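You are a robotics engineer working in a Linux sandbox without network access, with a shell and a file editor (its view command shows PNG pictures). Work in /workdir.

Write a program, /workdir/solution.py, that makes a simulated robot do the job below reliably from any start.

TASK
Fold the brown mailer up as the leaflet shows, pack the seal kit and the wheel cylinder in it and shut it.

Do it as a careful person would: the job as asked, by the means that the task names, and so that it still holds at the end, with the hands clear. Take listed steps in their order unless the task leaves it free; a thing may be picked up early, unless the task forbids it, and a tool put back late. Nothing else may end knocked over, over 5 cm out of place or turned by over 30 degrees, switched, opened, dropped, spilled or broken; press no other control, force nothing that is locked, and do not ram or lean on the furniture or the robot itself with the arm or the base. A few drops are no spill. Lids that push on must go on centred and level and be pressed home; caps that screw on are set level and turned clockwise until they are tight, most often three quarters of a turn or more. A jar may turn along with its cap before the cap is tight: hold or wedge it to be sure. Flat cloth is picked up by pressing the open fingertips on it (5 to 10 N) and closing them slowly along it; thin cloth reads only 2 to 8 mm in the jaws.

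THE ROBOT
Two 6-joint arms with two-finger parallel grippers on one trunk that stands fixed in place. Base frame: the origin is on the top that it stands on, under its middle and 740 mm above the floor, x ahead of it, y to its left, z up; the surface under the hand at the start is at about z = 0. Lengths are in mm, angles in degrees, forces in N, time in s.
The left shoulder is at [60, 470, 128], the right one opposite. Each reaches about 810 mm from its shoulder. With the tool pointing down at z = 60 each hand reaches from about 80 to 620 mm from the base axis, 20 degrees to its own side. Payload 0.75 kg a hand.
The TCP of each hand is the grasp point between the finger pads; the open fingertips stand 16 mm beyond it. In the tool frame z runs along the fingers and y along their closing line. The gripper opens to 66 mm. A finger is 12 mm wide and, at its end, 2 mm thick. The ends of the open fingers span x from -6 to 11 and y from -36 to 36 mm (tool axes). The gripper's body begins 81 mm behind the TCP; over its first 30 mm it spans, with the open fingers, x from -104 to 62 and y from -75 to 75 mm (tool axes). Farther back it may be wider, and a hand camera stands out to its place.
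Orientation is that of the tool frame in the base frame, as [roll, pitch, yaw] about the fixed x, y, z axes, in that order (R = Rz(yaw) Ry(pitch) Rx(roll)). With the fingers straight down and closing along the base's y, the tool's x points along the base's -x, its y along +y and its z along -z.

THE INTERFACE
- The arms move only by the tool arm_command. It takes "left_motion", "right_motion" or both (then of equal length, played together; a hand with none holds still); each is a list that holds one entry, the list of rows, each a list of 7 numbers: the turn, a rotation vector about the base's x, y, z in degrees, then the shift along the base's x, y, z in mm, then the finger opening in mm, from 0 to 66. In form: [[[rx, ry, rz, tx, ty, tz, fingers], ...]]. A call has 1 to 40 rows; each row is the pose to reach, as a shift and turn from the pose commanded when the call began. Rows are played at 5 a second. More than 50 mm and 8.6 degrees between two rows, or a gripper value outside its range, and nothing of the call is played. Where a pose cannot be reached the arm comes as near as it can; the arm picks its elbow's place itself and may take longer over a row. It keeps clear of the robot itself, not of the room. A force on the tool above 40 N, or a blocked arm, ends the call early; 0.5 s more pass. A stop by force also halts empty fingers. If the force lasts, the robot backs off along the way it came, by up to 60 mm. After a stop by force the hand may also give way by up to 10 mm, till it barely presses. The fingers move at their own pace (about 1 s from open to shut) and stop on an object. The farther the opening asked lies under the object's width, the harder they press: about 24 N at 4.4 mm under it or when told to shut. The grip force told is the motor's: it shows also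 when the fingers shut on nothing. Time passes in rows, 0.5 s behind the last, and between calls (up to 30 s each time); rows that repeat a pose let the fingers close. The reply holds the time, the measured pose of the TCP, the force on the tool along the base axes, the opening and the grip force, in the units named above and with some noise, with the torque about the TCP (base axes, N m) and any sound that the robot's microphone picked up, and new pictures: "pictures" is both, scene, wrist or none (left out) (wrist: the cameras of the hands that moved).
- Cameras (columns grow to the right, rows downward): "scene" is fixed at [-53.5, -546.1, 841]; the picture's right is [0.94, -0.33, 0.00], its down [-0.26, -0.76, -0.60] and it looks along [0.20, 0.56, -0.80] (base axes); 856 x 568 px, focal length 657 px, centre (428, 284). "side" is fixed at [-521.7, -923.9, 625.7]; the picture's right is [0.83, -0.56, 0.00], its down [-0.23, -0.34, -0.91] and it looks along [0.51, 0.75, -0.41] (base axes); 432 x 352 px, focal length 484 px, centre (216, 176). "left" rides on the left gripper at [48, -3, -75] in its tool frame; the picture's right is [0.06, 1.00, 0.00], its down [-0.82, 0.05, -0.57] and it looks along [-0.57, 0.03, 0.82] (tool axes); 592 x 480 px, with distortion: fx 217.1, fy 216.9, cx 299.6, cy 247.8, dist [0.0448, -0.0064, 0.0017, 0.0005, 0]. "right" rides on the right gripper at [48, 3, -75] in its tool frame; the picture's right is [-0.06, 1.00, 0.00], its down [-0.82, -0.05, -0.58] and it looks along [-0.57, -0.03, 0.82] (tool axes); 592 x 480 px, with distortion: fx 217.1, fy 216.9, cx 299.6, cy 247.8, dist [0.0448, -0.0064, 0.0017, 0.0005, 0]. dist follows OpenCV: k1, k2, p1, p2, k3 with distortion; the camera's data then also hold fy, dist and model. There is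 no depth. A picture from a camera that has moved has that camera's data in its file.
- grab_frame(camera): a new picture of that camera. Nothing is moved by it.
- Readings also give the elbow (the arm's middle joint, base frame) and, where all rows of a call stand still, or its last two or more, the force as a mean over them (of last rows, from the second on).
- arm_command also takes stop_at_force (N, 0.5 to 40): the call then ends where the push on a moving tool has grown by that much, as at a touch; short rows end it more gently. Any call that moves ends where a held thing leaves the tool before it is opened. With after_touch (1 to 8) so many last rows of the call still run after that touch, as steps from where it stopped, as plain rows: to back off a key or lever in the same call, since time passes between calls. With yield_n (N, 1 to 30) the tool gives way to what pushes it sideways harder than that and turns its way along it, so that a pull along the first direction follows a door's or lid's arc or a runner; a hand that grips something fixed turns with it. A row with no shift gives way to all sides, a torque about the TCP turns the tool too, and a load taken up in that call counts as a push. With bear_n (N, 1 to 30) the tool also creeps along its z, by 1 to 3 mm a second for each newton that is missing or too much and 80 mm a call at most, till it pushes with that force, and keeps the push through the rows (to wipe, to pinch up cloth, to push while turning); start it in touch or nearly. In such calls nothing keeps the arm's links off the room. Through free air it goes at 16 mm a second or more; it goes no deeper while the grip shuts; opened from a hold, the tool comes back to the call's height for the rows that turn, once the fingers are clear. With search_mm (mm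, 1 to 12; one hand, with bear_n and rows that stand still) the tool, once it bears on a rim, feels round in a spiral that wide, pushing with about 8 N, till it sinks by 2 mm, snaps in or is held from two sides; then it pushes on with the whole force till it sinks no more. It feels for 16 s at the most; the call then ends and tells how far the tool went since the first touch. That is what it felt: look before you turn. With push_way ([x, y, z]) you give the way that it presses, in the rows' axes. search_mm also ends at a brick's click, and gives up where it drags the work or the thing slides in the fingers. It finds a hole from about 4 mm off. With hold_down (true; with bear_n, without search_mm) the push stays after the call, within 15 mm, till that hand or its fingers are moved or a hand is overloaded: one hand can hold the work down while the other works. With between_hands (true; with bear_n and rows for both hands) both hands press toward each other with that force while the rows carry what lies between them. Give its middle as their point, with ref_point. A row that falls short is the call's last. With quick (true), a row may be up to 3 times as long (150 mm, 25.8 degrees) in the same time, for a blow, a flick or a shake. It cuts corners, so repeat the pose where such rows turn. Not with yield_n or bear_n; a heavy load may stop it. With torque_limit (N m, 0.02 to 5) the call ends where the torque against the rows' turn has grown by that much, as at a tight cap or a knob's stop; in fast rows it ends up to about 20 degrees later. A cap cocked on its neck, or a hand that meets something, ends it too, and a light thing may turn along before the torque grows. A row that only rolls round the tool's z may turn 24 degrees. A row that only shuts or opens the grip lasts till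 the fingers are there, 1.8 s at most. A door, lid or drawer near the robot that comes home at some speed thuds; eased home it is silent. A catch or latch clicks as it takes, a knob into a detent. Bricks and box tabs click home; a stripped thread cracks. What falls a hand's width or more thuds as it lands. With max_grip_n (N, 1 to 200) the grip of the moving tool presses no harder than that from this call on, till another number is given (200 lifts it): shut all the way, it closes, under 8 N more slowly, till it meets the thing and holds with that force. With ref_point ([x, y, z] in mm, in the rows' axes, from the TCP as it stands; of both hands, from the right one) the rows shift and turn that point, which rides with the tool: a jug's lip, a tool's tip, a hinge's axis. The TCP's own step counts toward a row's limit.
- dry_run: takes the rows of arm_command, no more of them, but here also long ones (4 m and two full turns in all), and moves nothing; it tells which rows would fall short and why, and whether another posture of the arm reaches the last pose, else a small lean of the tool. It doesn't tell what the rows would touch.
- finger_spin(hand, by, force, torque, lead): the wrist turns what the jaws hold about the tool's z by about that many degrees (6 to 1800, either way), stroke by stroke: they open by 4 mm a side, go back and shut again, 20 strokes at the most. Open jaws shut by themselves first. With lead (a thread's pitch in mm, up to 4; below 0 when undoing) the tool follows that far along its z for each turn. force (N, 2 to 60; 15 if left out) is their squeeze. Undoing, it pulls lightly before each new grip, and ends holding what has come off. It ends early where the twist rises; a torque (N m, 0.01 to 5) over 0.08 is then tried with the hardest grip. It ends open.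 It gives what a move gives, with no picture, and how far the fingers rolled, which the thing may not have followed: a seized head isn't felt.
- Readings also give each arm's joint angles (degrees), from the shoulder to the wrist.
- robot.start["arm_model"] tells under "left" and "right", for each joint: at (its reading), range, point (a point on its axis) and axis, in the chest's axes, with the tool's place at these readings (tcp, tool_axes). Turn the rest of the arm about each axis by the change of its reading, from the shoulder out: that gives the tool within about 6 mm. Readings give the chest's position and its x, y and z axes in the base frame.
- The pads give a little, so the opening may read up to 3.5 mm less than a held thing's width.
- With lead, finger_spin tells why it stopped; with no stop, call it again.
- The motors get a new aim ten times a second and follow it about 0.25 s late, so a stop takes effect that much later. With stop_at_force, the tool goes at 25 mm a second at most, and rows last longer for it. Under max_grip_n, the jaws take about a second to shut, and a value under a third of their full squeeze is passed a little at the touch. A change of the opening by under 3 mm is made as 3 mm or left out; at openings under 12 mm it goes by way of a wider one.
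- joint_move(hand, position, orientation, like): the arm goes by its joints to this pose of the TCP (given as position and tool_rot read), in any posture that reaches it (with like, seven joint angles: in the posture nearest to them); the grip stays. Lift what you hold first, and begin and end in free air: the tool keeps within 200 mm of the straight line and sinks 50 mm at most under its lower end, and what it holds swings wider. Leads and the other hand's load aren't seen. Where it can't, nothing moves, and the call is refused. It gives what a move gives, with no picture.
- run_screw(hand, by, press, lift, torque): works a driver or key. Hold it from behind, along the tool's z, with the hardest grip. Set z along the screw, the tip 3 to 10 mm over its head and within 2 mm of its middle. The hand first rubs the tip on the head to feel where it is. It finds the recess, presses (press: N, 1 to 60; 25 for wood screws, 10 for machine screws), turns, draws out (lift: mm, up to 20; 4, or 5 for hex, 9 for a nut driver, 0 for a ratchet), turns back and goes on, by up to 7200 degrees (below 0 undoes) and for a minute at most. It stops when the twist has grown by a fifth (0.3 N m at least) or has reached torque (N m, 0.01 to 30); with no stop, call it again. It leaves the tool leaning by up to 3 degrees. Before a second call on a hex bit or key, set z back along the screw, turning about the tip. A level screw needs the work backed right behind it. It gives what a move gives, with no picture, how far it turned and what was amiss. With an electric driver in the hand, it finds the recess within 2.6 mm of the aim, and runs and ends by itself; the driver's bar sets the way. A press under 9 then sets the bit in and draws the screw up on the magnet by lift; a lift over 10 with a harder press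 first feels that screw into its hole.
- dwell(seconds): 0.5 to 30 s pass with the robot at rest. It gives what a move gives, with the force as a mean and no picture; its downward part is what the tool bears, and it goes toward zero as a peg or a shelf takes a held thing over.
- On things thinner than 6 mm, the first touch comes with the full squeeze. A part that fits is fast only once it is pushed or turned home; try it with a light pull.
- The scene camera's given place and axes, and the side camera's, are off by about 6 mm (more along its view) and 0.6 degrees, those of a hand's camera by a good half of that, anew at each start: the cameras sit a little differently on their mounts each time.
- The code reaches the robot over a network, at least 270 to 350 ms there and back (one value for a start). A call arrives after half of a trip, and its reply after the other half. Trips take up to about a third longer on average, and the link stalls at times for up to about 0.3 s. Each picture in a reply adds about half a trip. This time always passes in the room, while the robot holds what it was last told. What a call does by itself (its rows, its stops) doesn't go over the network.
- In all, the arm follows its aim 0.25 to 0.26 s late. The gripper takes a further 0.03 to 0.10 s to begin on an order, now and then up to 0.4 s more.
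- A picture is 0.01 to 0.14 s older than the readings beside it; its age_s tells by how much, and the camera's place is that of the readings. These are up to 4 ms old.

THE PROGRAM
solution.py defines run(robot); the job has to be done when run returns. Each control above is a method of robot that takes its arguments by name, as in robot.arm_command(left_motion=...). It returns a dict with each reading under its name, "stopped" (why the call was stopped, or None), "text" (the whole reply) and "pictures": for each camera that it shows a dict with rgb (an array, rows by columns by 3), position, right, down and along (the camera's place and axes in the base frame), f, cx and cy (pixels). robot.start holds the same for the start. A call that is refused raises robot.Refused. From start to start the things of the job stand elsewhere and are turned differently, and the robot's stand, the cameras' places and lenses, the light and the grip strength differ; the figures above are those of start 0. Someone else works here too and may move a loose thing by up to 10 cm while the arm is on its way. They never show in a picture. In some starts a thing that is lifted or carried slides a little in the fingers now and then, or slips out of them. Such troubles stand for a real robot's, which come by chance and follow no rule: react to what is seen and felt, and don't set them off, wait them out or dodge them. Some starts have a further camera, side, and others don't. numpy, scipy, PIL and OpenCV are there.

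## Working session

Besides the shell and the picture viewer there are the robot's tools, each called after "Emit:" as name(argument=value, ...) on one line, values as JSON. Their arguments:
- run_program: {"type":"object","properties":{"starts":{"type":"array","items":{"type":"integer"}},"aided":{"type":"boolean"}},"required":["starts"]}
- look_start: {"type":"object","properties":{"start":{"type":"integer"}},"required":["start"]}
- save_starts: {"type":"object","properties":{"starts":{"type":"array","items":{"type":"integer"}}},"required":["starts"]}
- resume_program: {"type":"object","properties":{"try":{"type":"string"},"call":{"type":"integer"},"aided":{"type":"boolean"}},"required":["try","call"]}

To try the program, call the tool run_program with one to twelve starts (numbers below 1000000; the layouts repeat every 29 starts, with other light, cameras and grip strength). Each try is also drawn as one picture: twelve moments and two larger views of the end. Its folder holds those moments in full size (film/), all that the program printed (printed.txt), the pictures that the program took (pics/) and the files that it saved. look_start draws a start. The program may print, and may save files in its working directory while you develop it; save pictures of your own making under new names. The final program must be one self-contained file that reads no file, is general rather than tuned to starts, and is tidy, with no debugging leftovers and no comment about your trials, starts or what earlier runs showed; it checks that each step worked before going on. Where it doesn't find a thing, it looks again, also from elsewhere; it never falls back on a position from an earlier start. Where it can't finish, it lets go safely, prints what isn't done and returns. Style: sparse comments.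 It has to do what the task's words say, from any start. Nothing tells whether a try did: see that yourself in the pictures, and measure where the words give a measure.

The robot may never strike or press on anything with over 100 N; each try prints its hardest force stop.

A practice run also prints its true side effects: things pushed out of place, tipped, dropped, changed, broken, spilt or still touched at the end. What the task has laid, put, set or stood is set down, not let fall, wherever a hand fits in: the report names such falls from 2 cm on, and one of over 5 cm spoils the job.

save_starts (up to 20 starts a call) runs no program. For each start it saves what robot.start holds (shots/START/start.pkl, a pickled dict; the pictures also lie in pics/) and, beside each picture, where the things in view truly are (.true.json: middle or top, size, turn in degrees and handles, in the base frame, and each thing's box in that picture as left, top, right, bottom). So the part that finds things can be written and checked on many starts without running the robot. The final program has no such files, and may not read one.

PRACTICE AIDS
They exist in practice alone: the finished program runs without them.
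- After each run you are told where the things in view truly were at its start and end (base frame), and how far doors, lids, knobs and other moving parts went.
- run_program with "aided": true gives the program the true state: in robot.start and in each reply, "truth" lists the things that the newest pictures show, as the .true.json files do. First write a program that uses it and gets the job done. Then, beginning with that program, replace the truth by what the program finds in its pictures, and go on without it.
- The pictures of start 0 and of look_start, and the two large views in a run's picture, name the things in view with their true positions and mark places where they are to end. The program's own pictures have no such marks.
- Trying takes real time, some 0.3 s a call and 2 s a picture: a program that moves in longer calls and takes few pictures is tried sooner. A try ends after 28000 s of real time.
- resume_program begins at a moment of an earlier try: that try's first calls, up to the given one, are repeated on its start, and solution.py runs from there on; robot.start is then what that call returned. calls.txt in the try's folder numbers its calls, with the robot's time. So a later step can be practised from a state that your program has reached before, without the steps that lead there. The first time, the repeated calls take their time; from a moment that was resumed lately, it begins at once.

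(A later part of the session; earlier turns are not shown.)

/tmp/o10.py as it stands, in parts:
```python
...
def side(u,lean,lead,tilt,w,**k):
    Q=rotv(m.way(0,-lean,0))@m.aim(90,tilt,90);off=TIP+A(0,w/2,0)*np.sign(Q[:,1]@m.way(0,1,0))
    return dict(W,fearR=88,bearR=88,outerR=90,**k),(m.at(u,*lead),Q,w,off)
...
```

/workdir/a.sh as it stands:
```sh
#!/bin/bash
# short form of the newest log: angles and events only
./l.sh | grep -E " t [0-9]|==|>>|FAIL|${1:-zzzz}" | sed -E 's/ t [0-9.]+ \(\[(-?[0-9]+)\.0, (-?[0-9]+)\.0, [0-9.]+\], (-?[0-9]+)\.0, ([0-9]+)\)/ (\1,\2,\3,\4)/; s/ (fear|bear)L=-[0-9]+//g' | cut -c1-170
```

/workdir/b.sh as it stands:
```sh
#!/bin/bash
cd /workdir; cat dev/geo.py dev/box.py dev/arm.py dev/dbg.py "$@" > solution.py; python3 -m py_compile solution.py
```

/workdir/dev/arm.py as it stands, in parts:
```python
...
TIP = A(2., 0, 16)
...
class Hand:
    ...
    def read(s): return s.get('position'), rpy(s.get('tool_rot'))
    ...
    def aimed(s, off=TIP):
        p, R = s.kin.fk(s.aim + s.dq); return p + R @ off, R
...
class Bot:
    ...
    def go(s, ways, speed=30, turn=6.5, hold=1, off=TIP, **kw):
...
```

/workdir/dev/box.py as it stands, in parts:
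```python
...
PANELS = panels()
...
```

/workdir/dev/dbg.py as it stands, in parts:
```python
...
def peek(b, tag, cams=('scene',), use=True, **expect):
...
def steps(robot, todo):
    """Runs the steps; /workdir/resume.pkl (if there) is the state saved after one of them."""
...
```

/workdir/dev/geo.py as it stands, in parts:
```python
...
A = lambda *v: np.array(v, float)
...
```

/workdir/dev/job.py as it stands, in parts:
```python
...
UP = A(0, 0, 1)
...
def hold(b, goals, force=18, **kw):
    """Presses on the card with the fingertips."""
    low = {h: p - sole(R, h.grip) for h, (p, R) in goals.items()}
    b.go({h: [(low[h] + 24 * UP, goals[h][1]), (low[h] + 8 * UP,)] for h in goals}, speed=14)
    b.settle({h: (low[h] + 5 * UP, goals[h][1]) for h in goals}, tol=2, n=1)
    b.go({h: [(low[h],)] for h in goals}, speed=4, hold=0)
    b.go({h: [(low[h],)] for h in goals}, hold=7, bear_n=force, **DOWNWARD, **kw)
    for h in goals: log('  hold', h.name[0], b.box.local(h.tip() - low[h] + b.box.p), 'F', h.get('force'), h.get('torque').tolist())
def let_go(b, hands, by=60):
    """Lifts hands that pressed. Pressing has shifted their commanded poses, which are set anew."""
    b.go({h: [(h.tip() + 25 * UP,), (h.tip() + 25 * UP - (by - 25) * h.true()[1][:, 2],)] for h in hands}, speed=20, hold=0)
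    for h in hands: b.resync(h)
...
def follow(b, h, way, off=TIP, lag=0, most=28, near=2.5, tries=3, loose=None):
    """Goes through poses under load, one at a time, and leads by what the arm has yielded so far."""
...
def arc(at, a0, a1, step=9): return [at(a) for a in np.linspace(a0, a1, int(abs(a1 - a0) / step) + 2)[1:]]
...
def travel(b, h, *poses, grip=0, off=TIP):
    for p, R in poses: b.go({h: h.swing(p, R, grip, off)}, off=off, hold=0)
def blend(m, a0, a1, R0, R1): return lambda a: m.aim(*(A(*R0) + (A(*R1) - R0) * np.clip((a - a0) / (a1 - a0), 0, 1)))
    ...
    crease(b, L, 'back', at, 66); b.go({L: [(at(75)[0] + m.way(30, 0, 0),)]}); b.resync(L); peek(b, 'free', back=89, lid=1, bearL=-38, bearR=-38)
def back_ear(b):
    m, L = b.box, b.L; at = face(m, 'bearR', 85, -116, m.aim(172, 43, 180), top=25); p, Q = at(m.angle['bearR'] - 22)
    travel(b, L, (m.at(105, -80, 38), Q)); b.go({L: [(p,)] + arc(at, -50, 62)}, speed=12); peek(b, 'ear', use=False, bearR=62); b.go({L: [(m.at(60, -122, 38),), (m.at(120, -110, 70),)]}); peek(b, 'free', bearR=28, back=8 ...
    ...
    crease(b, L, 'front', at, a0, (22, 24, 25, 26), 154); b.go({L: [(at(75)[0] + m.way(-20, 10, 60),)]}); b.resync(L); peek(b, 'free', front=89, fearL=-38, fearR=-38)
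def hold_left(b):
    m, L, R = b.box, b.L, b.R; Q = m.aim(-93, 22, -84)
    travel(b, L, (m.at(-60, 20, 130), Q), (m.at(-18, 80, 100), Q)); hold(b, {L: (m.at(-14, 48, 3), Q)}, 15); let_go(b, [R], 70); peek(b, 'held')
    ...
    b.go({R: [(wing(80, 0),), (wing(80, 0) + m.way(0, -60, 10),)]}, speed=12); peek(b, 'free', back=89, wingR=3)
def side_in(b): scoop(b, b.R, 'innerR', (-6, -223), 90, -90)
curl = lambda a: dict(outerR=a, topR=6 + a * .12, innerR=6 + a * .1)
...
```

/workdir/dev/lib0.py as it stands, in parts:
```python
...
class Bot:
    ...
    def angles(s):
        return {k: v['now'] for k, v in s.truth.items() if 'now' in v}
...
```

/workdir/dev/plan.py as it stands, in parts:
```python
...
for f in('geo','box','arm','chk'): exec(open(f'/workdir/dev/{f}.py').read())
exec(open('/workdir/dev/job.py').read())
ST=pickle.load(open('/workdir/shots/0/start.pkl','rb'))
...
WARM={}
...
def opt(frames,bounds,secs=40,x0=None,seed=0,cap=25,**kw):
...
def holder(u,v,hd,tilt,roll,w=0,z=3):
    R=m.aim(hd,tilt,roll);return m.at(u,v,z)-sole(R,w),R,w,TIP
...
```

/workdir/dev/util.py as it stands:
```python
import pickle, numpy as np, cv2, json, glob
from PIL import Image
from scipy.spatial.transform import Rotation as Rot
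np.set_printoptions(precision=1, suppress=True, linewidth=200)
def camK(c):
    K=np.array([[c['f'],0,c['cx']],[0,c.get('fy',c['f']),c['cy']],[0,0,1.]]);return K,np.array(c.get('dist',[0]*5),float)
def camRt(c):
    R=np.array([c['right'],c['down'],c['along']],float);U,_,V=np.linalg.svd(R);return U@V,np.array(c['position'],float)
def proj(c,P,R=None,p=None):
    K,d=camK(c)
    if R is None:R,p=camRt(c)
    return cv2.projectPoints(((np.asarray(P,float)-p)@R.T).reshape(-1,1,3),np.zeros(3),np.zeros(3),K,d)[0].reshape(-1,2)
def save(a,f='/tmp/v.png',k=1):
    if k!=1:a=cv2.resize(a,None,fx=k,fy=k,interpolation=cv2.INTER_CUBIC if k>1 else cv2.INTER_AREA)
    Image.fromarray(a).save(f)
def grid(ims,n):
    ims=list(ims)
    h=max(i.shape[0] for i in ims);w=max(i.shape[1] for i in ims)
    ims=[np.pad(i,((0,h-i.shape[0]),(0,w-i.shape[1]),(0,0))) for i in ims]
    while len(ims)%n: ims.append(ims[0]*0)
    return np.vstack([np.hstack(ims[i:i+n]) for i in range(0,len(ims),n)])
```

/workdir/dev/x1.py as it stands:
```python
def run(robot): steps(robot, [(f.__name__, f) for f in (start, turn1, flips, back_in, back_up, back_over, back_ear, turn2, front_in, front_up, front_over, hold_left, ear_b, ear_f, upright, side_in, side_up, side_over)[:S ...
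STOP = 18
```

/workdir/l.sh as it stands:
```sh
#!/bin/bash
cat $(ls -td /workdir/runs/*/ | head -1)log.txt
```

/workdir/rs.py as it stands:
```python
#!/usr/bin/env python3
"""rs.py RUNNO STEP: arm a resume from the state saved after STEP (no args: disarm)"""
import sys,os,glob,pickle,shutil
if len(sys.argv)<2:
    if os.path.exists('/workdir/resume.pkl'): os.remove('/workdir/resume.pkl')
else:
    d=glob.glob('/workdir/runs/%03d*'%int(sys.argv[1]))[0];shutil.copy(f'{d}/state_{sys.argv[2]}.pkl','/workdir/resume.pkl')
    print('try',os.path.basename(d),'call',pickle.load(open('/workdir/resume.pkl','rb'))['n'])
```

View /tmp/v.png

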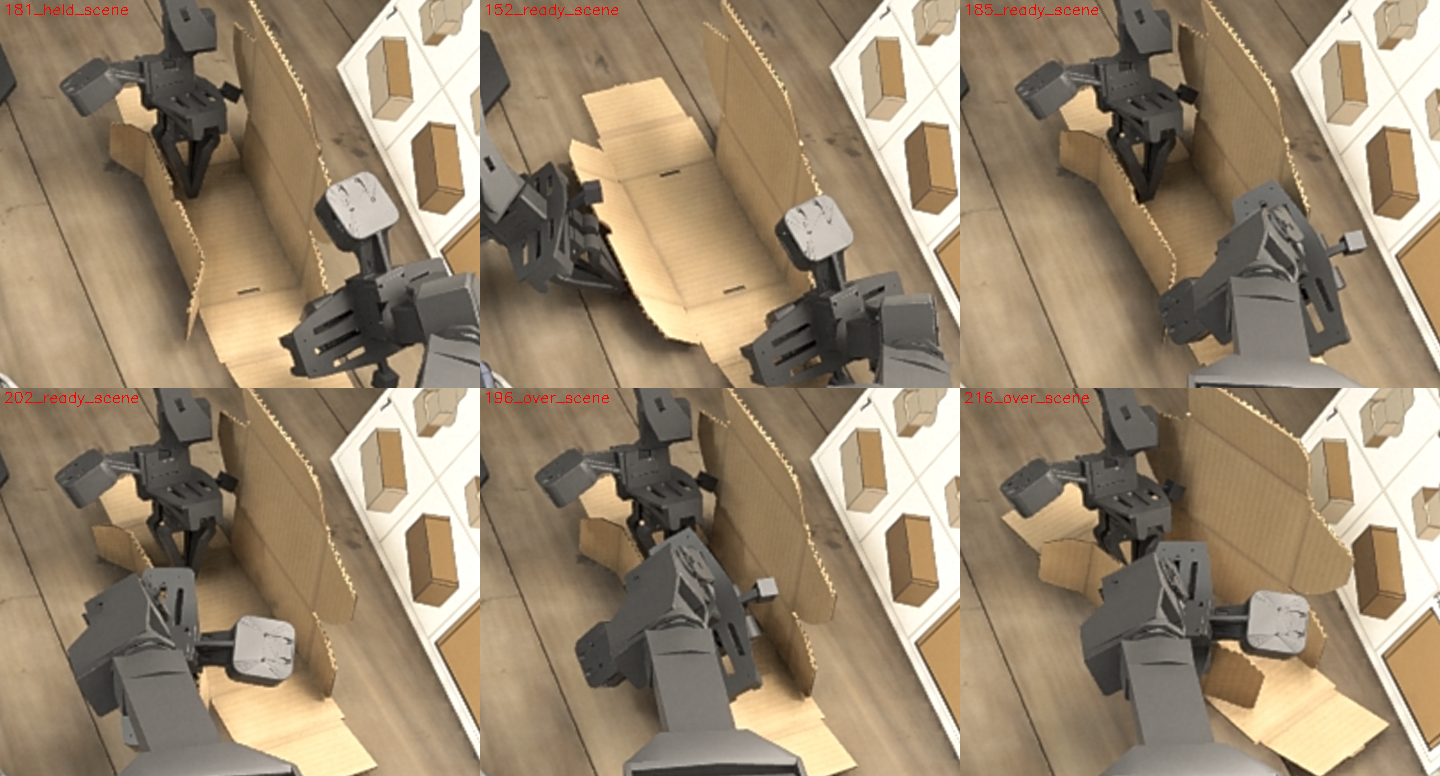

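```bash
cd /workdir
python3 - <<'E'
s=open('dev/job.py').read()
i=s.index('def hold_left(b):')
s=s[:i]+'''class Side:
    """The mailer as seen for the work on one side. Figures are given for the right one and mirrored for the left."""
    def __init__(s, b, end):
        s.m, s.end, s.k = b.box, end, 1 if end == 'R' else -1; s.work, s.hold = (b.R, b.L)[::s.k]
    def n(s, name): return name if name in PANELS else name + s.end
    def all(s, angles): return {s.n(k): a for k, a in angles.items()}
    def at(s, u, v, z): return s.m.at(u, v * s.k, z)
    def way(s, u, v, z): return s.m.way(u, v * s.k, z)
    def aim(s, heading, tilt, roll): return s.m.aim(heading * s.k, tilt, roll * s.k)
    def on(s, name, u, v, z=1.5, **angles): return s.m.on(s.n(name), u, v * s.k, z, **s.all(angles))
    def face(s, name, u, v, R, **kw): return face(s.m, s.n(name), u, v * s.k, R, **kw)
    def angle(s, name): return s.m.angle[s.n(name)]
def finger(R, way, width):
    """The tip of the finger that lies toward a way."""
    return TIP + A(0, width / 2, 0) * np.sign(R[:, 1] @ way)
def hold_in(b, s, v=5, force=22):
    Q = s.aim(-93, 30, -80)
    travel(b, s.hold, (s.at(-60, 20, 130), Q), (s.at(-18, v + 40, 100), Q)); hold(b, {s.hold: (s.at(-14, v, 3), Q)}, force)
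def hold_left(b):
    let_go(b, [b.R], 70); hold_in(b, Side(b, 'R')); peek(b, 'held')
def ear_out(b, s):
    """Sweeps the back ear round from the side, below the wing."""
    h = s.work; Q = s.aim(92, 48, 0); off = finger(Q, s.way(1, 0, 0), 60); p = s.at(95, -104, 20)
    travel(b, h, (s.at(80, -175, 70), Q), (p + s.way(0, -40, 8), Q), grip=60, off=off); b.go({h: [(p,)]}, off=off, speed=12); peek(b, 'ready', use=False)
    way = [(s.at(51.5 - (r := np.interp(a, (-30, 60), (24, 34))) * np.sin(np.radians(a)), -88 - r * np.cos(np.radians(a)), 20), Q) for a in (-50, -20, 5, 25, 42, 58, 74, 90)]
    follow(b, h, way[:4], off, tries=0, most=10); h.grip = 60; lag = h.aimed(off)[0] - way[3][0]
    follow(b, h, way[4:], off, lag, tries=1, most=12); peek(b, 'ear', use=False, **s.all(dict(bear=88)))
    b.go({h: [(s.at(22, -125, 20),), (s.at(15, -170, 70),)]}, off=off, speed=20); peek(b, 'free', **s.all(dict(bear=45)))
def ear(b, s, name, e, R0, R1, to=148):
    m, h = b.box, s.work; wall = 'back' if e > 0 else 'front'; keep = m.angle[wall]; m.angle[wall] = 87
    at = lambda a: s.face(name, 83 * e, np.interp(a, (40, 110), (-117, -121)), blend(s, -35, 145, R0, R1), top=26)(a); a0 = s.angle(name) - 15; p, Q = at(a0)
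    travel(b, h, (p + s.way(-15, -60, 25), Q), (p + s.way(-10, -28, 0), Q)); b.go({h: [(p,)]}, speed=15); peek(b, 'ready', use=False)
    follow(b, h, arc(at, a0, to, 16), tries=1, most=10); peek(b, 'over', use=False, **{s.n(name): to - 5})
    b.go({h: [(p - 4 * UP, Q) for p, Q in arc(at, to, 60, 14)] + [(s.at(20 * e - 10, -150, 50),)]}); peek(b, 'free', **{s.n(name): 78, wall: 76})
def ear_b1(b): ear_out(b, Side(b, 'R'))
def ear_b2(b): ear(b, Side(b, 'R'), 'bear', 1, (33, 42, 150), (31, 38, 150))
def ear_f(b): ear(b, Side(b, 'R'), 'fear', -1, (32, 28, -63), (30, 33, -63))
def upright(b):
    s = Side(b, 'R'); m, h = b.box, s.work; Q = s.aim(32, 30, -63); at = s.face('front', -100, -62, Q); p = at(m.angle['front'] - 12)[0]
    travel(b, h, (p + s.way(-15, -60, 30), Q), (p + s.way(-15, 0, 0), Q)); follow(b, h, [(p, Q), at(85), at(96)], tries=1, most=8); peek(b, 'nudge', use=False, front=95)
    b.go({h: [(at(80)[0],), (p + s.way(-10, 0, 0),), (p + s.way(-10, -90, 60),)]}, speed=12); peek(b, 'free', front=89)
    Q = s.aim(75, 45, -30); k = m.angle; top = lambda a, bend: s.on('tuck', 245, -52, -8, back=a, lid=k['lid'] + bend, tuck=k['tuck'] + bend / 2); p = top(k['back'] - 5, 0)
    travel(b, h, (s.at(-20, -170, 190), Q), (p + s.way(10, -70, 10), Q)); b.go({h: [(p + s.way(10, 0, 0),), (top(95, 6),)]}, speed=10); peek(b, 'nudge', use=False, back=95)
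    b.go({h: [(p,), (p + s.way(0, -70, 10),)]}, speed=12); peek(b, 'free', back=89)
def rehold(b): let_go(b, [b.L], 50); hold_in(b, Side(b, 'R'), 45, 18); peek(b, 'held')
'''+s[s.index('def side_in(b)'):]
s=s.replace("def back_ear(b):","def back_ear_(b):")
open('dev/job.py','w').write(s)
open('dev/x1.py','w').write('''def run(robot): steps(robot, [(f.__name__, f) for f in (start, turn1, flips, back_in, back_up, back_over, turn2, front_in, front_up, front_over, hold_left, ear_b1, ear_b2, ear_f, upright, rehold, side_in, side_up, side_over)[:STOP]])
STOP = 19
''')
E
./b.sh dev/job.py dev/x1.py; ./rs.py 57 front_over; OWN=1 Q=1 ./mock.py 0 2>&1 | grep -v -E "deep|roll"
```

```text
try 057_start0 call 172
held [  53.   33. -175.] [ 57.  43. -89.] lway:9(rail/tuck) lbox:-4(rail/fearL)
ready [  53.   33. -175.] [ 66.  29. -85.] rway:12(tip/bearR) lbox:-4(rail/fearL) rbox:7(block/wingR)
ear [  53.   33. -175.] [ 73.  21. -86.] rwp:11(/) lbox:-4(rail/fearL) rbox:0(finger/fearR)
free [  53.   33. -175.] [ 72.  25. -89.] rwp:12(/) lbox:-4(rail/fearL)
ready [  53.   33. -175.] [-47.  33. -73.] lbox:-4(rail/fearL) rbox:0(finger/wingR)
over [  53.   33. -175.] [-37.  48. -79.] hh:-3(rail/rail) lbox:-4(rail/fearL)
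free [  53.   33. -175.] [-48.  37. -65.] hh:3(rail/rail) lbox:-4(rail/fearL)
ready [  53.   33. -175.] [-28.  53. 136.] rway:7(tip/fearR) lbox:-3(rail/fearL)
over [  53.   33. -175.] [-31.  51. 133.] hh:11(rail/rail) lbox:-3(rail/fearL) rbox:1(finger/front)
free [  53.   33. -175.] [-32.  45. 136.] hh:11(rail/rail) lbox:6(rail/fearL)
nudge [  53.   33. -175.] [-27.  57. 131.] hh:25(rail/rail) lbox:-6(rail/fearL)
free [  53.   33. -175.] [-30.  55. 138.] lbox:-3(rail/fearL)
nudge [  53.   33. -175.] [ 7. 39. 24.] lbox:-3(rail/fearL) rbox:-5(finger/tuck)
free [  53.   33. -175.] [22. 42.  3.] lbox:-3(rail/fearL)
FAIL ValueError('unreachable left [276.7 206.1  20.8] [  34.8    1.8  134.9   46.3   37.3 -175. ]') [('rehold', 499, "def rehold(b): let_go(b, [b.L], 50); hold_in(b, Side(b, 'R'), 45, 18); peek(b, 'held')"), ('hold_in', 472, 'travel(b, s.hold, (s.at(-60, 20, 130), Q), (s.at(-18, v + 40, 100), Q)); hold(b, {s.hold: '), ('hold', 334, 'b.go({h: [(low[h] + 24 * UP, goals[h][1]), (low[h] + 8 * UP,)] for h in goals}, speed=14)')]
left [  25.  -17.  117.  -40.   33. -175.] [ 85.   7. 132.  53.  57. -75.] maxstep [6. 5. 3. 6. 4. 7.]
right [ 47.  -0.  51. -51.  21. -98.] [ 86.  42. 114.  81.  58. 140.] maxstep [4. 6. 8. 7. 4. 8.]
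```

```bash
cd /workdir; cat > /tmp/o13.py <<'E'
exec(open('/workdir/dev/plan.py').read())
m.p,m.yaw=A(260,158,0),3.
W=dict(front=88,back=88,lid=4,innerR=12,fearL=-35,bearL=-38,tuck=15)
def pre(**k): m.angle.update(dict.fromkeys(PANELS,0.));m.angle.update(W);m.angle.update(k)
def ear(name,e,a,Q,h,r,**k):
    pre();p,Q=face(m,name,(51.5+h)*e,-85-r,Q,top=58-h)(a);return dict(W,**{name:max(a,-38)},**k),(p,Q,0,TIP)
V=float(sys.argv[1])
def F(u,hd,t,roll,bh,bt,br):
    L=holder(u,V,hd,t,roll)
    return [(a,dict(R=r,L=L)) for a,r in [ear('bearR',1,148,m.aim(bh,bt,br),31,36,fearR=-35),ear('bearR',1,35,m.aim(bh,bt+3,br),31,32,fearR=-35),ear('fearR',-1,148,m.aim(30,33,-63),31,36,bearR=80)]]
x=opt(F,dict(u=(-25,25),hd=(-130,-20),t=(0,48),roll=(-180,180),bh=(20,60),bt=(28,48),br=(130,180)),100,skip=('base','bearR','fearR'),x0=[-14,-93,25,-84,31,38,150])
print([WARM[0,k][3:].round() for k in 'LR'])
E
export OMP_NUM_THREADS=1; python3 /tmp/o13.py 5 > /tmp/a.txt & python3 /tmp/o13.py 20; wait; cat /tmp/a.txt
```

```text
4 u=-25 hd=-22 t=29 roll=100 bh=44 bt=42 br=170 | 1Rwp:10(/) 0hh:10(cam/rail) 0Lfbox:10(finger/front) 1Lfbox:10(finger/front) 2Lfbox:10(finger/front) 1Rbox:11(cam/wingR)
2 u=-22 hd=-93 t=21 roll=-96 bh=43 bt=48 br=133 | 2hh:7(rail/rail) 0Lbox:8(cam/lid) 1Lbox:8(cam/lid) 2Lbox:8(cam/lid) 0hh:10(rail/rail) 1Rwp:10(/)
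[array([  27.,   30., -157.]), array([-61.,  25., -55.])]
1 u=-10 hd=-81 t=41 roll=-100 bh=38 bt=41 br=152 | 0Lbox:5(cam/lid) 1Lbox:5(cam/lid) 2Lbox:5(cam/lid) 0Lwp:13(/) 1Lwp:13(/) 2Lwp:13(/)
-1 u=-4 hd=-33 t=23 roll=153 bh=45 bt=43 br=133 | 0hh:4(body/rail) 0Lfbox:6(finger/front) 1Lfbox:6(finger/front) 2Lfbox:6(finger/front) 2hh:7(rail/cam) 0Lbox:7(rail/lid)
[array([ -28.,   28., -149.]), array([-43.,  26., -73.])]
```

```bash
cd /workdir; sed -i 's/L=holder(u,V,hd,t,roll)/Q=m.aim(hd,t,roll);L=m.at(u,V,3)-sole(Q,66),Q,66,TIP\n    if (sole(Q,66)@m.way(1,0,0))<25: L=m.at(u,V,-60),Q,66,TIP/; s/u=(-25,25),hd=(-130,-20),t=(0,48),roll=(-180,180)/u=(-30,0),hd=(-120,-60),t=(15,44),roll=(150,210)/; s/x0=\[-14,-93,25,-84,31,38,150\]/x0=[-20,-88,36,188,31,38,150]/; s/),100,skip/),50,skip/' /tmp/o13.py; export OMP_NUM_THREADS=1; python3 /tmp/o13.py -10 > /tmp/a.txt & python3 /tmp/o13.py 5; wait; cat /tmp/a.txt
```

```text
5 u=-30 hd=-120 t=23 roll=190 bh=42 bt=45 br=152 | 1Rwp:11(/) 0hh:11(cam/rail) 0Lbox:12(rail/front) 1Lbox:12(rail/front) 2Lbox:12(rail/front) 0Rbox:12(rail/front)
4 u=-26 hd=-114 t=31 roll=202 bh=42 bt=47 br=144 | 0Lbox:9(rail/front) 1Lbox:9(rail/front) 2Lbox:9(rail/front) 1Rwp:11(/) 0Rbox:11(rail/front) 2hh:12(cam/rail)
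[array([ 49.,  37., 100.]), array([-57.,  26., -68.])]
3 u=-30 hd=-120 t=25 roll=187 bh=45 bt=48 br=152 | 0hh:8(cam/rail) 0Lbox:9(rail/lid) 1Lbox:9(rail/lid) 2Lbox:9(rail/lid) 1Rwp:9(/) 2hh:10(cam/rail)
2 u=-26 hd=-116 t=27 roll=190 bh=42 bt=48 br=152 | 0hh:6(cam/rail) 2hh:7(cam/rail) 0Lbox:8(rail/front) 1Lbox:8(rail/front) 2Lbox:8(rail/front) 0Rbox:10(rail/front)
[array([41., 36., 97.]), array([-61.,  25., -72.])]
```

```bash
cd /workdir; python3 - <<'E'
s=open('dev/job.py').read()
old=s[s.index('def hold_in('):s.index('def hold_left(')]
s=s.replace(old,'''def hold_in(b, s, v=5, force=22):
    """Straddles the front wall and presses on the floor with the inner finger."""
    Q = s.aim(-108, 30, 198); p = s.at(-22, v, 3); off = finger(Q, s.way(1, 0, 0), 66)
    travel(b, s.hold, (p + s.way(-25, 10, 110), Q), (p + 80 * UP, Q), grip=66, off=off); hold(b, {s.hold: (p, Q)}, force)
''')
s=s.replace("(33, 42, 150), (31, 38, 150)","(34, 43, 150), (38, 42, 150)").replace("upright, rehold,","upright,")
open('dev/job.py','w').write(s)
E
sed -i 's/upright, rehold,/upright,/' dev/x1.py; ./b.sh dev/job.py dev/x1.py; OWN=1 Q=1 ./mock.py 0 draw 0,70 35 held pinch 2>&1 | grep -v -E "deep"
```

```text
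held [50. 40. 94.] [ 57.  43. -89.] lway:-11(block/tuck) lbox:7(rail/front)
ready [50. 40. 94.] [ 66.  29. -85.] rway:12(tip/bearR) lbox:7(rail/front) rbox:7(block/wingR)
ear [50. 40. 94.] [ 73.  21. -86.] rwp:11(/) lbox:7(rail/front) rbox:0(finger/fearR)
free [50. 40. 94.] [ 72.  25. -89.] rwp:12(/) lbox:7(rail/front)
ready [50. 40. 94.] [-52.  30. -70.] lbox:7(rail/front)
over [50. 40. 94.] [-43.  38. -78.] hh:13(cam/rail) lbox:7(rail/front)
free [50. 40. 94.] [-55.  32. -63.] hh:17(cam/rail) lbox:7(rail/front)
ready [50. 40. 94.] [-28.  53. 136.] rway:7(tip/fearR) lbox:7(rail/front)
over [50. 40. 94.] [-31.  51. 133.] hh:17(cam/rail) lbox:7(rail/front) rbox:1(finger/front)
free [50. 40. 94.] [-32.  45. 136.] hh:16(cam/rail) lbox:11(rail/front)
nudge [50. 40. 94.] [-27.  57. 131.] lbox:6(rail/front)
free [50. 40. 94.] [-30.  55. 138.] lbox:7(rail/front)
nudge [50. 40. 94.] [ 7. 39. 24.] lbox:-1(rail/lid) rbox:-5(finger/tuck)
free [50. 40. 94.] [22. 42.  3.] lbox:7(rail/front)
up [50. 40. 94.] [24. 41. 57.] rwp:12(/) lbox:7(rail/front)
free [50. 40. 94.] [47. 29. 25.] lbox:7(rail/front)
ready [50. 40. 94.] [-14.  52. -99.] rway:6(tip/innerR) lbox:7(rail/front)
push [50. 40. 94.] [-12.  70. -99.] lbox:7(rail/front) rbox:-0(finger/innerR)
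roll50 [50. 40. 94.] [ -12.   71. -100.] lbox:7(rail/front)
roll90 [50. 40. 94.] [-12.  66. -99.] hh:16(cam/finger) lbox:7(rail/front)
roll120 [50. 40. 94.] [-12.  64. -98.] hh:11(cam/rail) lbox:7(rail/front)
roll150 [50. 40. 94.] [-13.  68. -97.] hh:2(cam/rail) lbox:7(rail/front)
roll165 [50. 40. 94.] [-14.  74. -97.] hh:-1(cam/rail) lbox:7(rail/front)
roll172 [50. 40. 94.] [-14.  77. -97.] hh:-1(cam/rail) lbox:7(rail/front)
pinch [50. 40. 94.] [-14.  80. -97.] hh:-2(cam/rail) lbox:7(rail/front) rbox:-6(finger/innerR)
open [50. 40. 94.] [-14.  80. -97.] lbox:7(rail/front)
mock ok
left [ 40. -14. 116. -44.  40. -67.] [ 86.   6. 131.  50.  59. 113.] maxstep [1. 5. 2. 2. 2. 4.]
right [  47.   -0.   42.  -57.   21. -101.] [ 86.  53. 118.  81.  80. 140.] maxstep [4. 6. 8. 8. 6. 8.]
```

View /tmp/v.png

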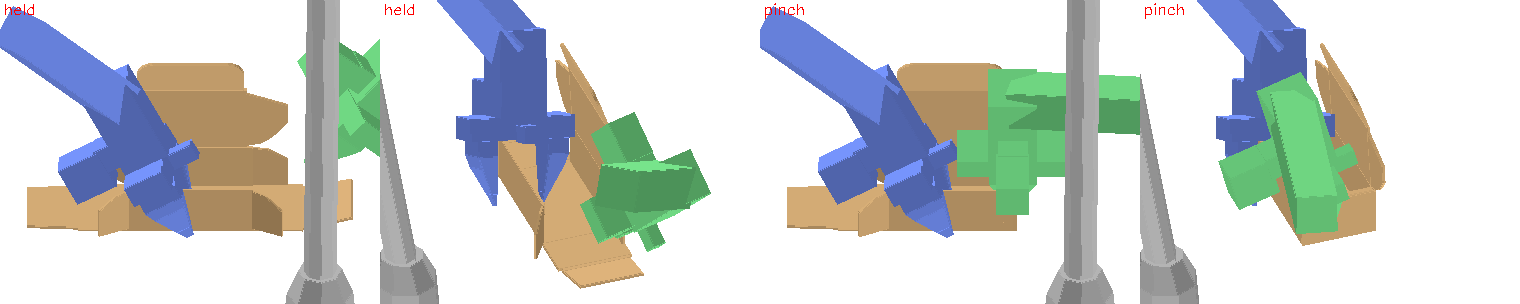

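```bash
cd /workdir; sed -i 's/upright,/upright, rehold,/' dev/x1.py; sed -i "s/(p + s.way(-25, 10, 110), Q), (p + 80 \* UP, Q)/(p + s.way(-55, 40, 100), Q), (p + 80 * UP, Q)/; s/^def rehold(b):.*/def rehold(b):\n    s = Side(b, 'R'); h = s.hold; Q = h.aimed()[1]; b.go({h: [(h.tip() + 25 * UP,)]}, speed=15); b.resync(h); hold(b, {h: (s.at(-22, 40, 3), Q)}, 18); peek(b, 'held')/" dev/job.py; ./b.sh dev/job.py dev/x1.py; OWN=1 ./mock.py 0 2>&1 | grep -E "held|pinch|ok|FAIL"
```

```text
held lway:-6(block/tuck) lbox:7(rail/front)
held lbox:10(rail/lid)
pinch hh:25(cam/rail) lbox:10(rail/lid) rbox:-6(finger/innerR)
mock ok
```

Emit:
resume_program(try="057_start0", call=172, aided=true)

```text
start 0: the program ran to its end; ended at 379 s after 58 calls; force stops 1, the hardest at 40 N; side effects: parcel is still touched; parcel right front ear is still touched; picture: runs/058_start0/film.png
truly, at the start (base frame, mm): brown mailer middle [159.0, 145.0, 2.0], turned -79.0 degrees; seal kit middle [77.0, -302.0, 20.0], turned 164.0 degrees; brown mailer inside top [163.0, 146.0, 3.0], turned -79.0 degrees; wheel cylinder middle [104.0, -210.0, 25.0], turned 164.0 degrees; brown mailer right lid wing middle [341.0, 77.0, 2.0], turned to 0.0 degrees (shut 90.0, open 0.0); brown mailer right back ear middle [260.0, 55.0, 2.0], turned to 0.0 degrees (shut 90.0, open 0.0); brown mailer lid middle [322.0, 176.0, 2.0], turned to -0.0 degrees (shut 90.0, open 0.0); brown mailer tuck flap middle [399.0, 191.0, 2.0], turned to -0.0 degrees (shut 90.0, open 0.0); brown mailer back wall middle [241.0, 161.0, 2.0], turned to -0.0 degrees (shut 90.0, open 0.0); blue shorts middle [345.0, -374.0, 33.0], its own corners (two of the hem, then the upper outer ends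) [[337.0, -426.0, 1.0], [454.0, -421.0, 1.0], [468.0, -313.0, 3.0], [319.0, -286.0, 3.0]], the middle of its top edge [424.0, -358.0, 1.0], 18% lying open; box leaflet middle [577.0, 127.0, 133.0], turned -96.0 degrees; brown mailer right outer wall middle [182.0, 26.0, 2.0], turned to -0.0 degrees (shut 90.0, open 0.0); brown mailer right wall top middle [188.0, -9.0, 2.0], turned to -0.0 degrees (shut 90.0, open 0.0); brown mailer right inner wall middle [195.0, -43.0, 2.0], turned to -0.0 degrees (shut 90.0, open 0.0); brown mailer left lid wing middle [303.0, 275.0, 2.0], turned to 0.0 degrees (shut 90.0, open 0.0); brown mailer left back ear middle [220.0, 266.0, 2.0], turned to 0.0 degrees (shut 90.0, open 0.0)
truly, at the end (base frame, mm): brown mailer middle [311.0, 161.0, 2.0], turned -83.0 degrees; seal kit middle [77.0, -302.0, 20.0], turned 164.0 degrees; brown mailer inside top [315.0, 162.0, 3.0], turned -83.0 degrees; wheel cylinder middle [104.0, -210.0, 25.0], turned 164.0 degrees; brown mailer right front ear middle [286.0, 53.0, 31.0], turned to 29.6 degrees (shut 90.0, open 0.0); brown mailer front wall middle [262.0, 155.0, 34.0], turned to 95.1 degrees (shut 90.0, open 0.0); brown mailer right outer wall middle [325.0, 41.0, 2.0], turned to -0.0 degrees (shut 90.0, open 0.0); brown mailer right wall top middle [330.0, 5.0, 2.0], turned to 0.8 degrees (shut 90.0, open 0.0); brown mailer right back ear middle [357.0, 75.0, 36.0], turned to 73.5 degrees (shut 90.0, open 0.0); brown mailer left front ear middle [238.0, 257.0, 34.0], turned to -31.8 degrees (shut 90.0, open 0.0); brown mailer right inner wall middle [334.0, -29.0, 9.0], turned to 12.0 degrees (shut 90.0, open 0.0); brown mailer back wall middle [367.0, 168.0, 34.0], turned to 80.4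 degrees (shut 90.0, open 0.0); brown mailer left outer wall middle [296.0, 281.0, 2.0], turned to 0.1 degrees (shut 90.0, open 0.0); brown mailer right lid wing middle [390.0, 69.0, 115.0], turned to 0.2 degrees (shut 90.0, open 0.0); brown mailer left wall top middle [292.0, 317.0, 2.0], turned to 0.1 degrees (shut 90.0, open 0.0); brown mailer lid middle [378.0, 169.0, 115.0], turned to 3.6 degrees (shut 90.0, open 0.0)
truly, parts that move: brown mailer right lid wing turns from 90 (shut) to 0 (open) degrees: 0 at the start, 0 to 0.2 on the way, 0.2 at the end; brown mailer right back ear turns from 90 (shut) to 0 (open) degrees: 0 at the start, 0 to 140.8 on the way, 73.5 at the end; brown mailer lid turns from 90 (shut) to 0 (open) degrees: -0 at the start, -0 to 4.4 on the way, 3.6 at the end; brown mailer tuck flap turns from 90 (shut) to 0 (open) degrees: -0 at the start, -0 to 15.2 on the way, 15.2 at the end; brown mailer back wall turns from 90 (shut) to 0 (open) degrees: -0 at the start, -0 to 93.2 on the way, 80.4 at the end; brown mailer right outer wall turns from 90 (shut) to 0 (open) degrees: -0 at the start, -0.1 to -0 on the way, -0 at the end; brown mailer right wall top turns from 90 (shut) to 0 (open) degrees: -0 at the start, -0 to 1.6 on the way, 0.8 at the end; brown mailer right inner wall turns from 90 (shut) to 0 (open) degrees: -0 at the start, -0 to 12 on the way, 12 at the end
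```

```bash
cd /workdir; ./a.sh "got|hold|under|pinch|lack"
```

```text
== hold_left
  hold l [ 4.4 -6.2 -4. ] F [-6.  10.3 31.3] [0.0, -0.52, 0.05]
182 held (297,154,-3,0) front=90 back=89 lid=4 fearR=-32 bearR=4 innerR=12
== ear_b1
186 ready (297,154,-3,0) front=90 back=89 lid=4 fearR=-32 bearR=4 innerR=12
    lack [-2.1  0.7  0. ] lag [-0.3  2.2  7.1] F [10. 13. -6.] other [-6.  9. 30.]
    lack [ 0.8 -0.5 -3.4] lag [-2.8  2.9  1.9] F [ -4. -13.   5.] other [-6.  8. 30.]
    lack [-0.2 -1.5 -2.4] lag [-2.1  2.4 -1. ] F [ 1. -3.  5.] other [-5.  8. 30.]
196 ear (297,154,-3,0) front=90 back=93 lid=4 fearR=-32 bearR=95 innerR=12
198 free (297,154,-3,0) front=90 back=93 lid=4 fearR=-32 bearR=50 innerR=12
== ear_b2
202 ready (297,153,-3,0) front=90 back=93 lid=4 fearR=-32 bearR=50 innerR=12
    lack [-0.4  0.  -0.2] lag [0.7 1.5 1.1] F [ -5. -18.   2.] other [-4.  6. 29.]
211 over (298,153,-3,0) front=90 back=80 lid=4 tuck=15 fearR=-32 bearR=141 innerR=12
213 free (298,153,-3,0) front=90 back=80 lid=4 fearR=-32 bearR=74 innerR=12
== ear_f
217 ready (298,153,-3,0) front=90 back=80 lid=4 fearR=-32 bearR=74 innerR=12
227 >> stopped in row 1 (right hand): the force on the tool passed its limit at 40 N (the readings are from after the stop); the commanded pose is now the measured one
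FAILED stop
230 failed (311,161,7,0) front=95 back=80 lid=4 fearR=30 bearR=74 innerR=12
```

```bash
cd /workdir; ./v.py w=560 n=3 ready_scene failed | tail -1; cat /tmp/c.py; python3 /tmp/c.py 058 failed_scene
```

```text
exec(open('/workdir/dev/plan.py').read())
DQ0 = A(2.0, .4, -.5, -3.3, -.4, .2), A(-.2, 0, .3, -.3, .25, -4.3)
f=sorted(glob.glob('/workdir/runs/%s*/*%s*.pkl'%(sys.argv[1],sys.argv[2])))[0]
r,last=pickle.load(open(f,'rb'))
T={t['name'].replace('brown mailer ',''):t for t in r['truth']};t=T['brown mailer'];m.p,m.yaw=A(*t['centre'][:2],0),t['yaw']+90
src=open('/workdir/dev/dbg.py').read();exec(src[src.index('NAMES ='):src.index('KNOWN')])
m.angle.update({NAMES[k]:v['now'] for k,v in T.items() if k in NAMES and 'now' in v})
H={h:hand_parts(KIN[h],A(*last[n+'_joint angles'])[JOINTS]+dq,last[n+'_gripper_width']) for h,n,dq in(('L','left',DQ0[0]),('R','right',DQ0[1]))}
print('hh',near(H['L'],H['R']))
for h in H:
    print(h,[ (a.name,)+tuple(np.round(d[0],1) if i==0 else d[2] for i in(0,1)) for a,Ta in H[h] for d in [near([(a,Ta)],box_parts(m))] if d[0]<12], m.local(H[h][1][1][1]+H[h][1][1][0]@TIP))
print('pole',near(box_parts(m),[(c,I3) for c in FIX]))
hh (40, 'block', 'block')
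L [('finger', np.float64(7.5), 'base'), ('tip', np.float64(-1.2), 'base'), ('rail', np.float64(2.5), 'front'), ('block', np.float64(10.3), 'fearL')] [-87.9  11.7  11.1]
R [('finger', np.float64(0.2), 'fearR'), ('tip', np.float64(-1.4), 'fearR'), ('finger', np.float64(7.0), 'fearR'), ('tip', np.float64(-0.2), 'fearR')] [ -42.3 -101.2   31.8]
pole (40, 'back', 'pole')
```

View /tmp/v.png

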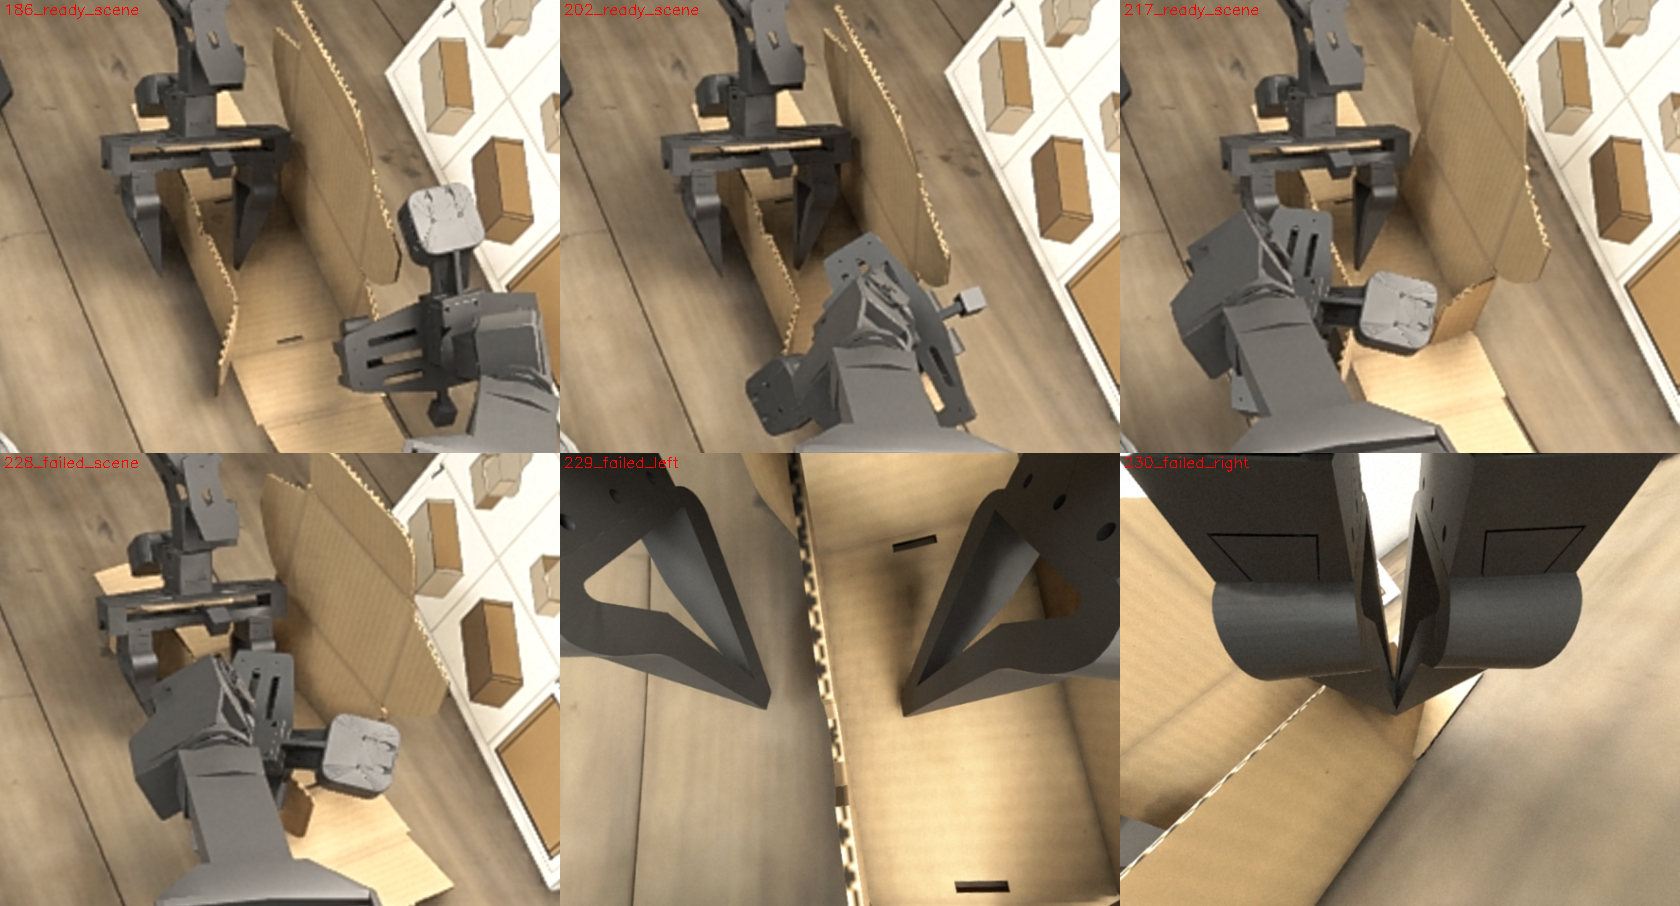

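```bash
cd /workdir
sed -i "s/at = lambda a: s.face(name, 83 \* e, np.interp(a, (40, 110), (-117, -121)), blend(s, -35, 145, R0, R1), top=26)(a)/height = lambda a: 31 if e > 0 else np.interp(a, (70, 120), (15, 33))\n    at = lambda a: s.face(name, (51.5 + height(a)) * e, -121, blend(s, -35, 145, R0, R1), top=57 - height(a))(a)/" dev/job.py; sed -i "s/(p - 4 \* UP, Q) for p, Q in arc(at, to, 60, 14)/(p, Q) for p, Q in arc(at, to, 60, 14)/" dev/job.py; ./b.sh dev/job.py dev/x1.py; ./rs.py 58 ear_b2; OWN=1 ./mock.py 0 2>&1 | head -4
```

```text
try 058_start0 call 213
ready rway:11(tip/fearR) lbox:6(rail/front)
over hh:21(cam/rail) lbox:6(rail/front) rbox:-0(finger/front)
free hh:22(cam/rail) lbox:10(rail/front)
nudge lbox:6(rail/front)
```

Emit:
resume_program(try="058_start0", call=213, aided=true)

```text
start 0: the program ran to its end; ended at 378 s after 17 calls; force stops 1, the hardest at 40 N; side effects: parcel is still touched; parcel right front ear is still touched; picture: runs/059_start0/film.png
truly, at the start (base frame, mm): brown mailer middle [159.0, 145.0, 2.0], turned -79.0 degrees; seal kit middle [77.0, -302.0, 20.0], turned 164.0 degrees; brown mailer inside top [163.0, 146.0, 3.0], turned -79.0 degrees; wheel cylinder middle [104.0, -210.0, 25.0], turned 164.0 degrees; brown mailer right lid wing middle [341.0, 77.0, 2.0], turned to 0.0 degrees (shut 90.0, open 0.0); brown mailer right back ear middle [260.0, 55.0, 2.0], turned to 0.0 degrees (shut 90.0, open 0.0); brown mailer lid middle [322.0, 176.0, 2.0], turned to -0.0 degrees (shut 90.0, open 0.0); brown mailer tuck flap middle [399.0, 191.0, 2.0], turned to -0.0 degrees (shut 90.0, open 0.0); brown mailer back wall middle [241.0, 161.0, 2.0], turned to -0.0 degrees (shut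 90.0, open 0.0); blue shorts middle [345.0, -374.0, 33.0], its own corners (two of the hem, then the upper outer ends) [[337.0, -426.0, 1.0], [454.0, -421.0, 1.0], [468.0, -313.0, 3.0], [319.0, -286.0, 3.0]], the middle of its top edge [424.0, -358.0, 1.0], 18% lying open; box leaflet middle [577.0, 127.0, 133.0], turned -96.0 degrees; brown mailer right outer wall middle [182.0, 26.0, 2.0], turned to -0.0 degrees (shut 90.0, open 0.0); brown mailer right wall top middle [188.0, -9.0, 2.0], turned to -0.0 degrees (shut 90.0, open 0.0); brown mailer right inner wall middle [195.0, -43.0, 2.0], turned to -0.0 degrees (shut 90.0, open 0.0); brown mailer left lid wing middle [303.0, 275.0, 2.0], turned to 0.0 degrees (shut 90.0, open 0.0); brown mailer left back ear middle [220.0, 266.0, 2.0], turned to 0.0 degrees (shut 90.0, open 0.0)
truly, at the end (base frame, mm): brown mailer middle [301.0, 155.0, 2.0], turned -92.0 degrees; seal kit middle [77.0, -302.0, 20.0], turned 164.0 degrees; brown mailer inside top [305.0, 154.0, 3.0], turned -92.0 degrees; wheel cylinder middle [104.0, -210.0, 25.0], turned 164.0 degrees; brown mailer front wall middle [251.0, 156.0, 34.0], turned to 92.8 degrees (shut 90.0, open 0.0); brown mailer right front ear middle [270.0, 63.0, 31.0], turned to 71.4 degrees (shut 90.0, open 0.0); brown mailer right outer wall middle [297.0, 34.0, 2.0], turned to -0.0 degrees (shut 90.0, open 0.0); brown mailer right wall top middle [296.0, -2.0, 2.0], turned to 0.8 degrees (shut 90.0, open 0.0); brown mailer right back ear middle [333.0, 62.0, 36.0], turned to 73.5 degrees (shut 90.0, open 0.0); brown mailer right inner wall middle [295.0, -36.0, 9.0], turned to 12.0 degrees (shut 90.0, open 0.0); brown mailer left front ear middle [242.0, 260.0, 33.0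], turned to -31.8 degrees (shut 90.0, open 0.0); brown mailer back wall middle [358.0, 153.0, 34.0], turned to 80.2 degrees (shut 90.0, open 0.0); brown mailer left outer wall middle [304.0, 276.0, 2.0], turned to 0.1 degrees (shut 90.0, open 0.0); brown mailer right lid wing middle [366.0, 52.0, 115.0], turned to 0.2 degrees (shut 90.0, open 0.0); brown mailer lid middle [369.0, 153.0, 115.0], turned to 3.7 degrees (shut 90.0, open 0.0); brown mailer left lid wing middle [372.0, 253.0, 115.0], turned to 0.1 degrees (shut 90.0, open 0.0)
truly, parts that move: brown mailer right lid wing turns from 90 (shut) to 0 (open) degrees: 0 at the start, 0 to 0.2 on the way, 0.2 at the end; brown mailer right back ear turns from 90 (shut) to 0 (open) degrees: 0 at the start, 0 to 140.8 on the way, 73.5 at the end; brown mailer lid turns from 90 (shut) to 0 (open) degrees: -0 at the start, -0 to 4.4 on the way, 3.7 at the end; brown mailer tuck flap turns from 90 (shut) to 0 (open) degrees: -0 at the start, -0 to 15.2 on the way, 15.2 at the end; brown mailer back wall turns from 90 (shut) to 0 (open) degrees: -0 at the start, -0 to 93.2 on the way, 80.2 at the end; brown mailer right outer wall turns from 90 (shut) to 0 (open) degrees: -0 at the start, -0.1 to -0 on the way, -0 at the end; brown mailer right wall top turns from 90 (shut) to 0 (open) degrees: -0 at the start, -0 to 1.6 on the way, 0.8 at the end; brown mailer right inner wall turns from 90 (shut) to 0 (open) degrees: -0 at the start, -0 to 12 on the way, 12 at the end
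```

```bash
cd /workdir; ./a.sh "got|hold|under|pinch|lack"
```

```text
== ear_f
217 ready (298,153,-3,0) front=90 back=80 lid=4 fearR=-32 bearR=74 innerR=12
227 >> stopped in row 2 (right hand): the force on the tool passed its limit at 40 N (the readings are from after the stop); the commanded pose is now the measured one
FAILED stop
230 failed (301,155,-2,0) front=93 back=80 lid=4 fearR=71 bearR=74 innerR=12
```

```bash
cd /workdir; python3 /tmp/c.py 059 failed_scene; python3 - <<'E'
import pickle,glob,numpy as np
r,last=pickle.load(open(sorted(glob.glob('/workdir/runs/059*/*failed_scene.pkl'))[0],'rb'))
print(last['text'][:1500])
E
./v.py w=700 n=2 failed_scene failed_right | tail -1
```

```text
hh (40, 'block', 'block')
L [('finger', np.float64(7.3), 'base'), ('tip', np.float64(-0.9), 'base'), ('rail', np.float64(2.0), 'front'), ('block', np.float64(8.6), 'fearL')] [-88.    1.4  12.5]
R [('finger', np.float64(-2.5), 'fearR'), ('tip', np.float64(2.0), 'fearR'), ('finger', np.float64(11.0), 'fearR'), ('tip', np.float64(5.8), 'fearR')] [ -17.6 -105.4   19.5]
pole (40, 'back', 'pole')
time_s: 376.7
left_position: [255.2, 169.0, 25.2]
left_tool_rot: [170.2, -32.4, -86.7]
left_force: [1.8, 0.5, 3.4]
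left_torque: [0.04, -0.1, -0.05]
left_gripper_width: 65.6
left_gripper_force: 0.1
left_joint angles: [41.0, 7.6, 0.0, 131.3, 54.1, 37.9, 88.4]
left_elbow: [135.3, 405.0, 416.9]
right_position: [272.1, 48.9, 35.7]
right_tool_rot: [153.0, 12.1, 137.2]
right_force: [1.4, 7.5, 4.1]
right_torque: [0.1, 0.08, -0.01]
right_gripper_width: 0.0
right_gripper_force: 19.3
right_joint angles: [75.6, 35.4, 0.0, 80.0, -30.2, 49.1, 132.3]
right_elbow: [115.0, -255.1, 338.1]
right joints allow a turn about the tool's z of: [40.0, -300.0]
chest position: [-0.0, -0.2, 128.0]
chest axes: [[1.0, 0.0, 0.0001], [0.0, 1.0, 0.0], [-0.0001, 0.0, 1.0]]
stops so far: 1, the hardest at 40 N
stopped in row 2 (right hand): the force on the tool passed its limit at 40 N (the readings are from after the stop); the commanded pose is now the measured one
```

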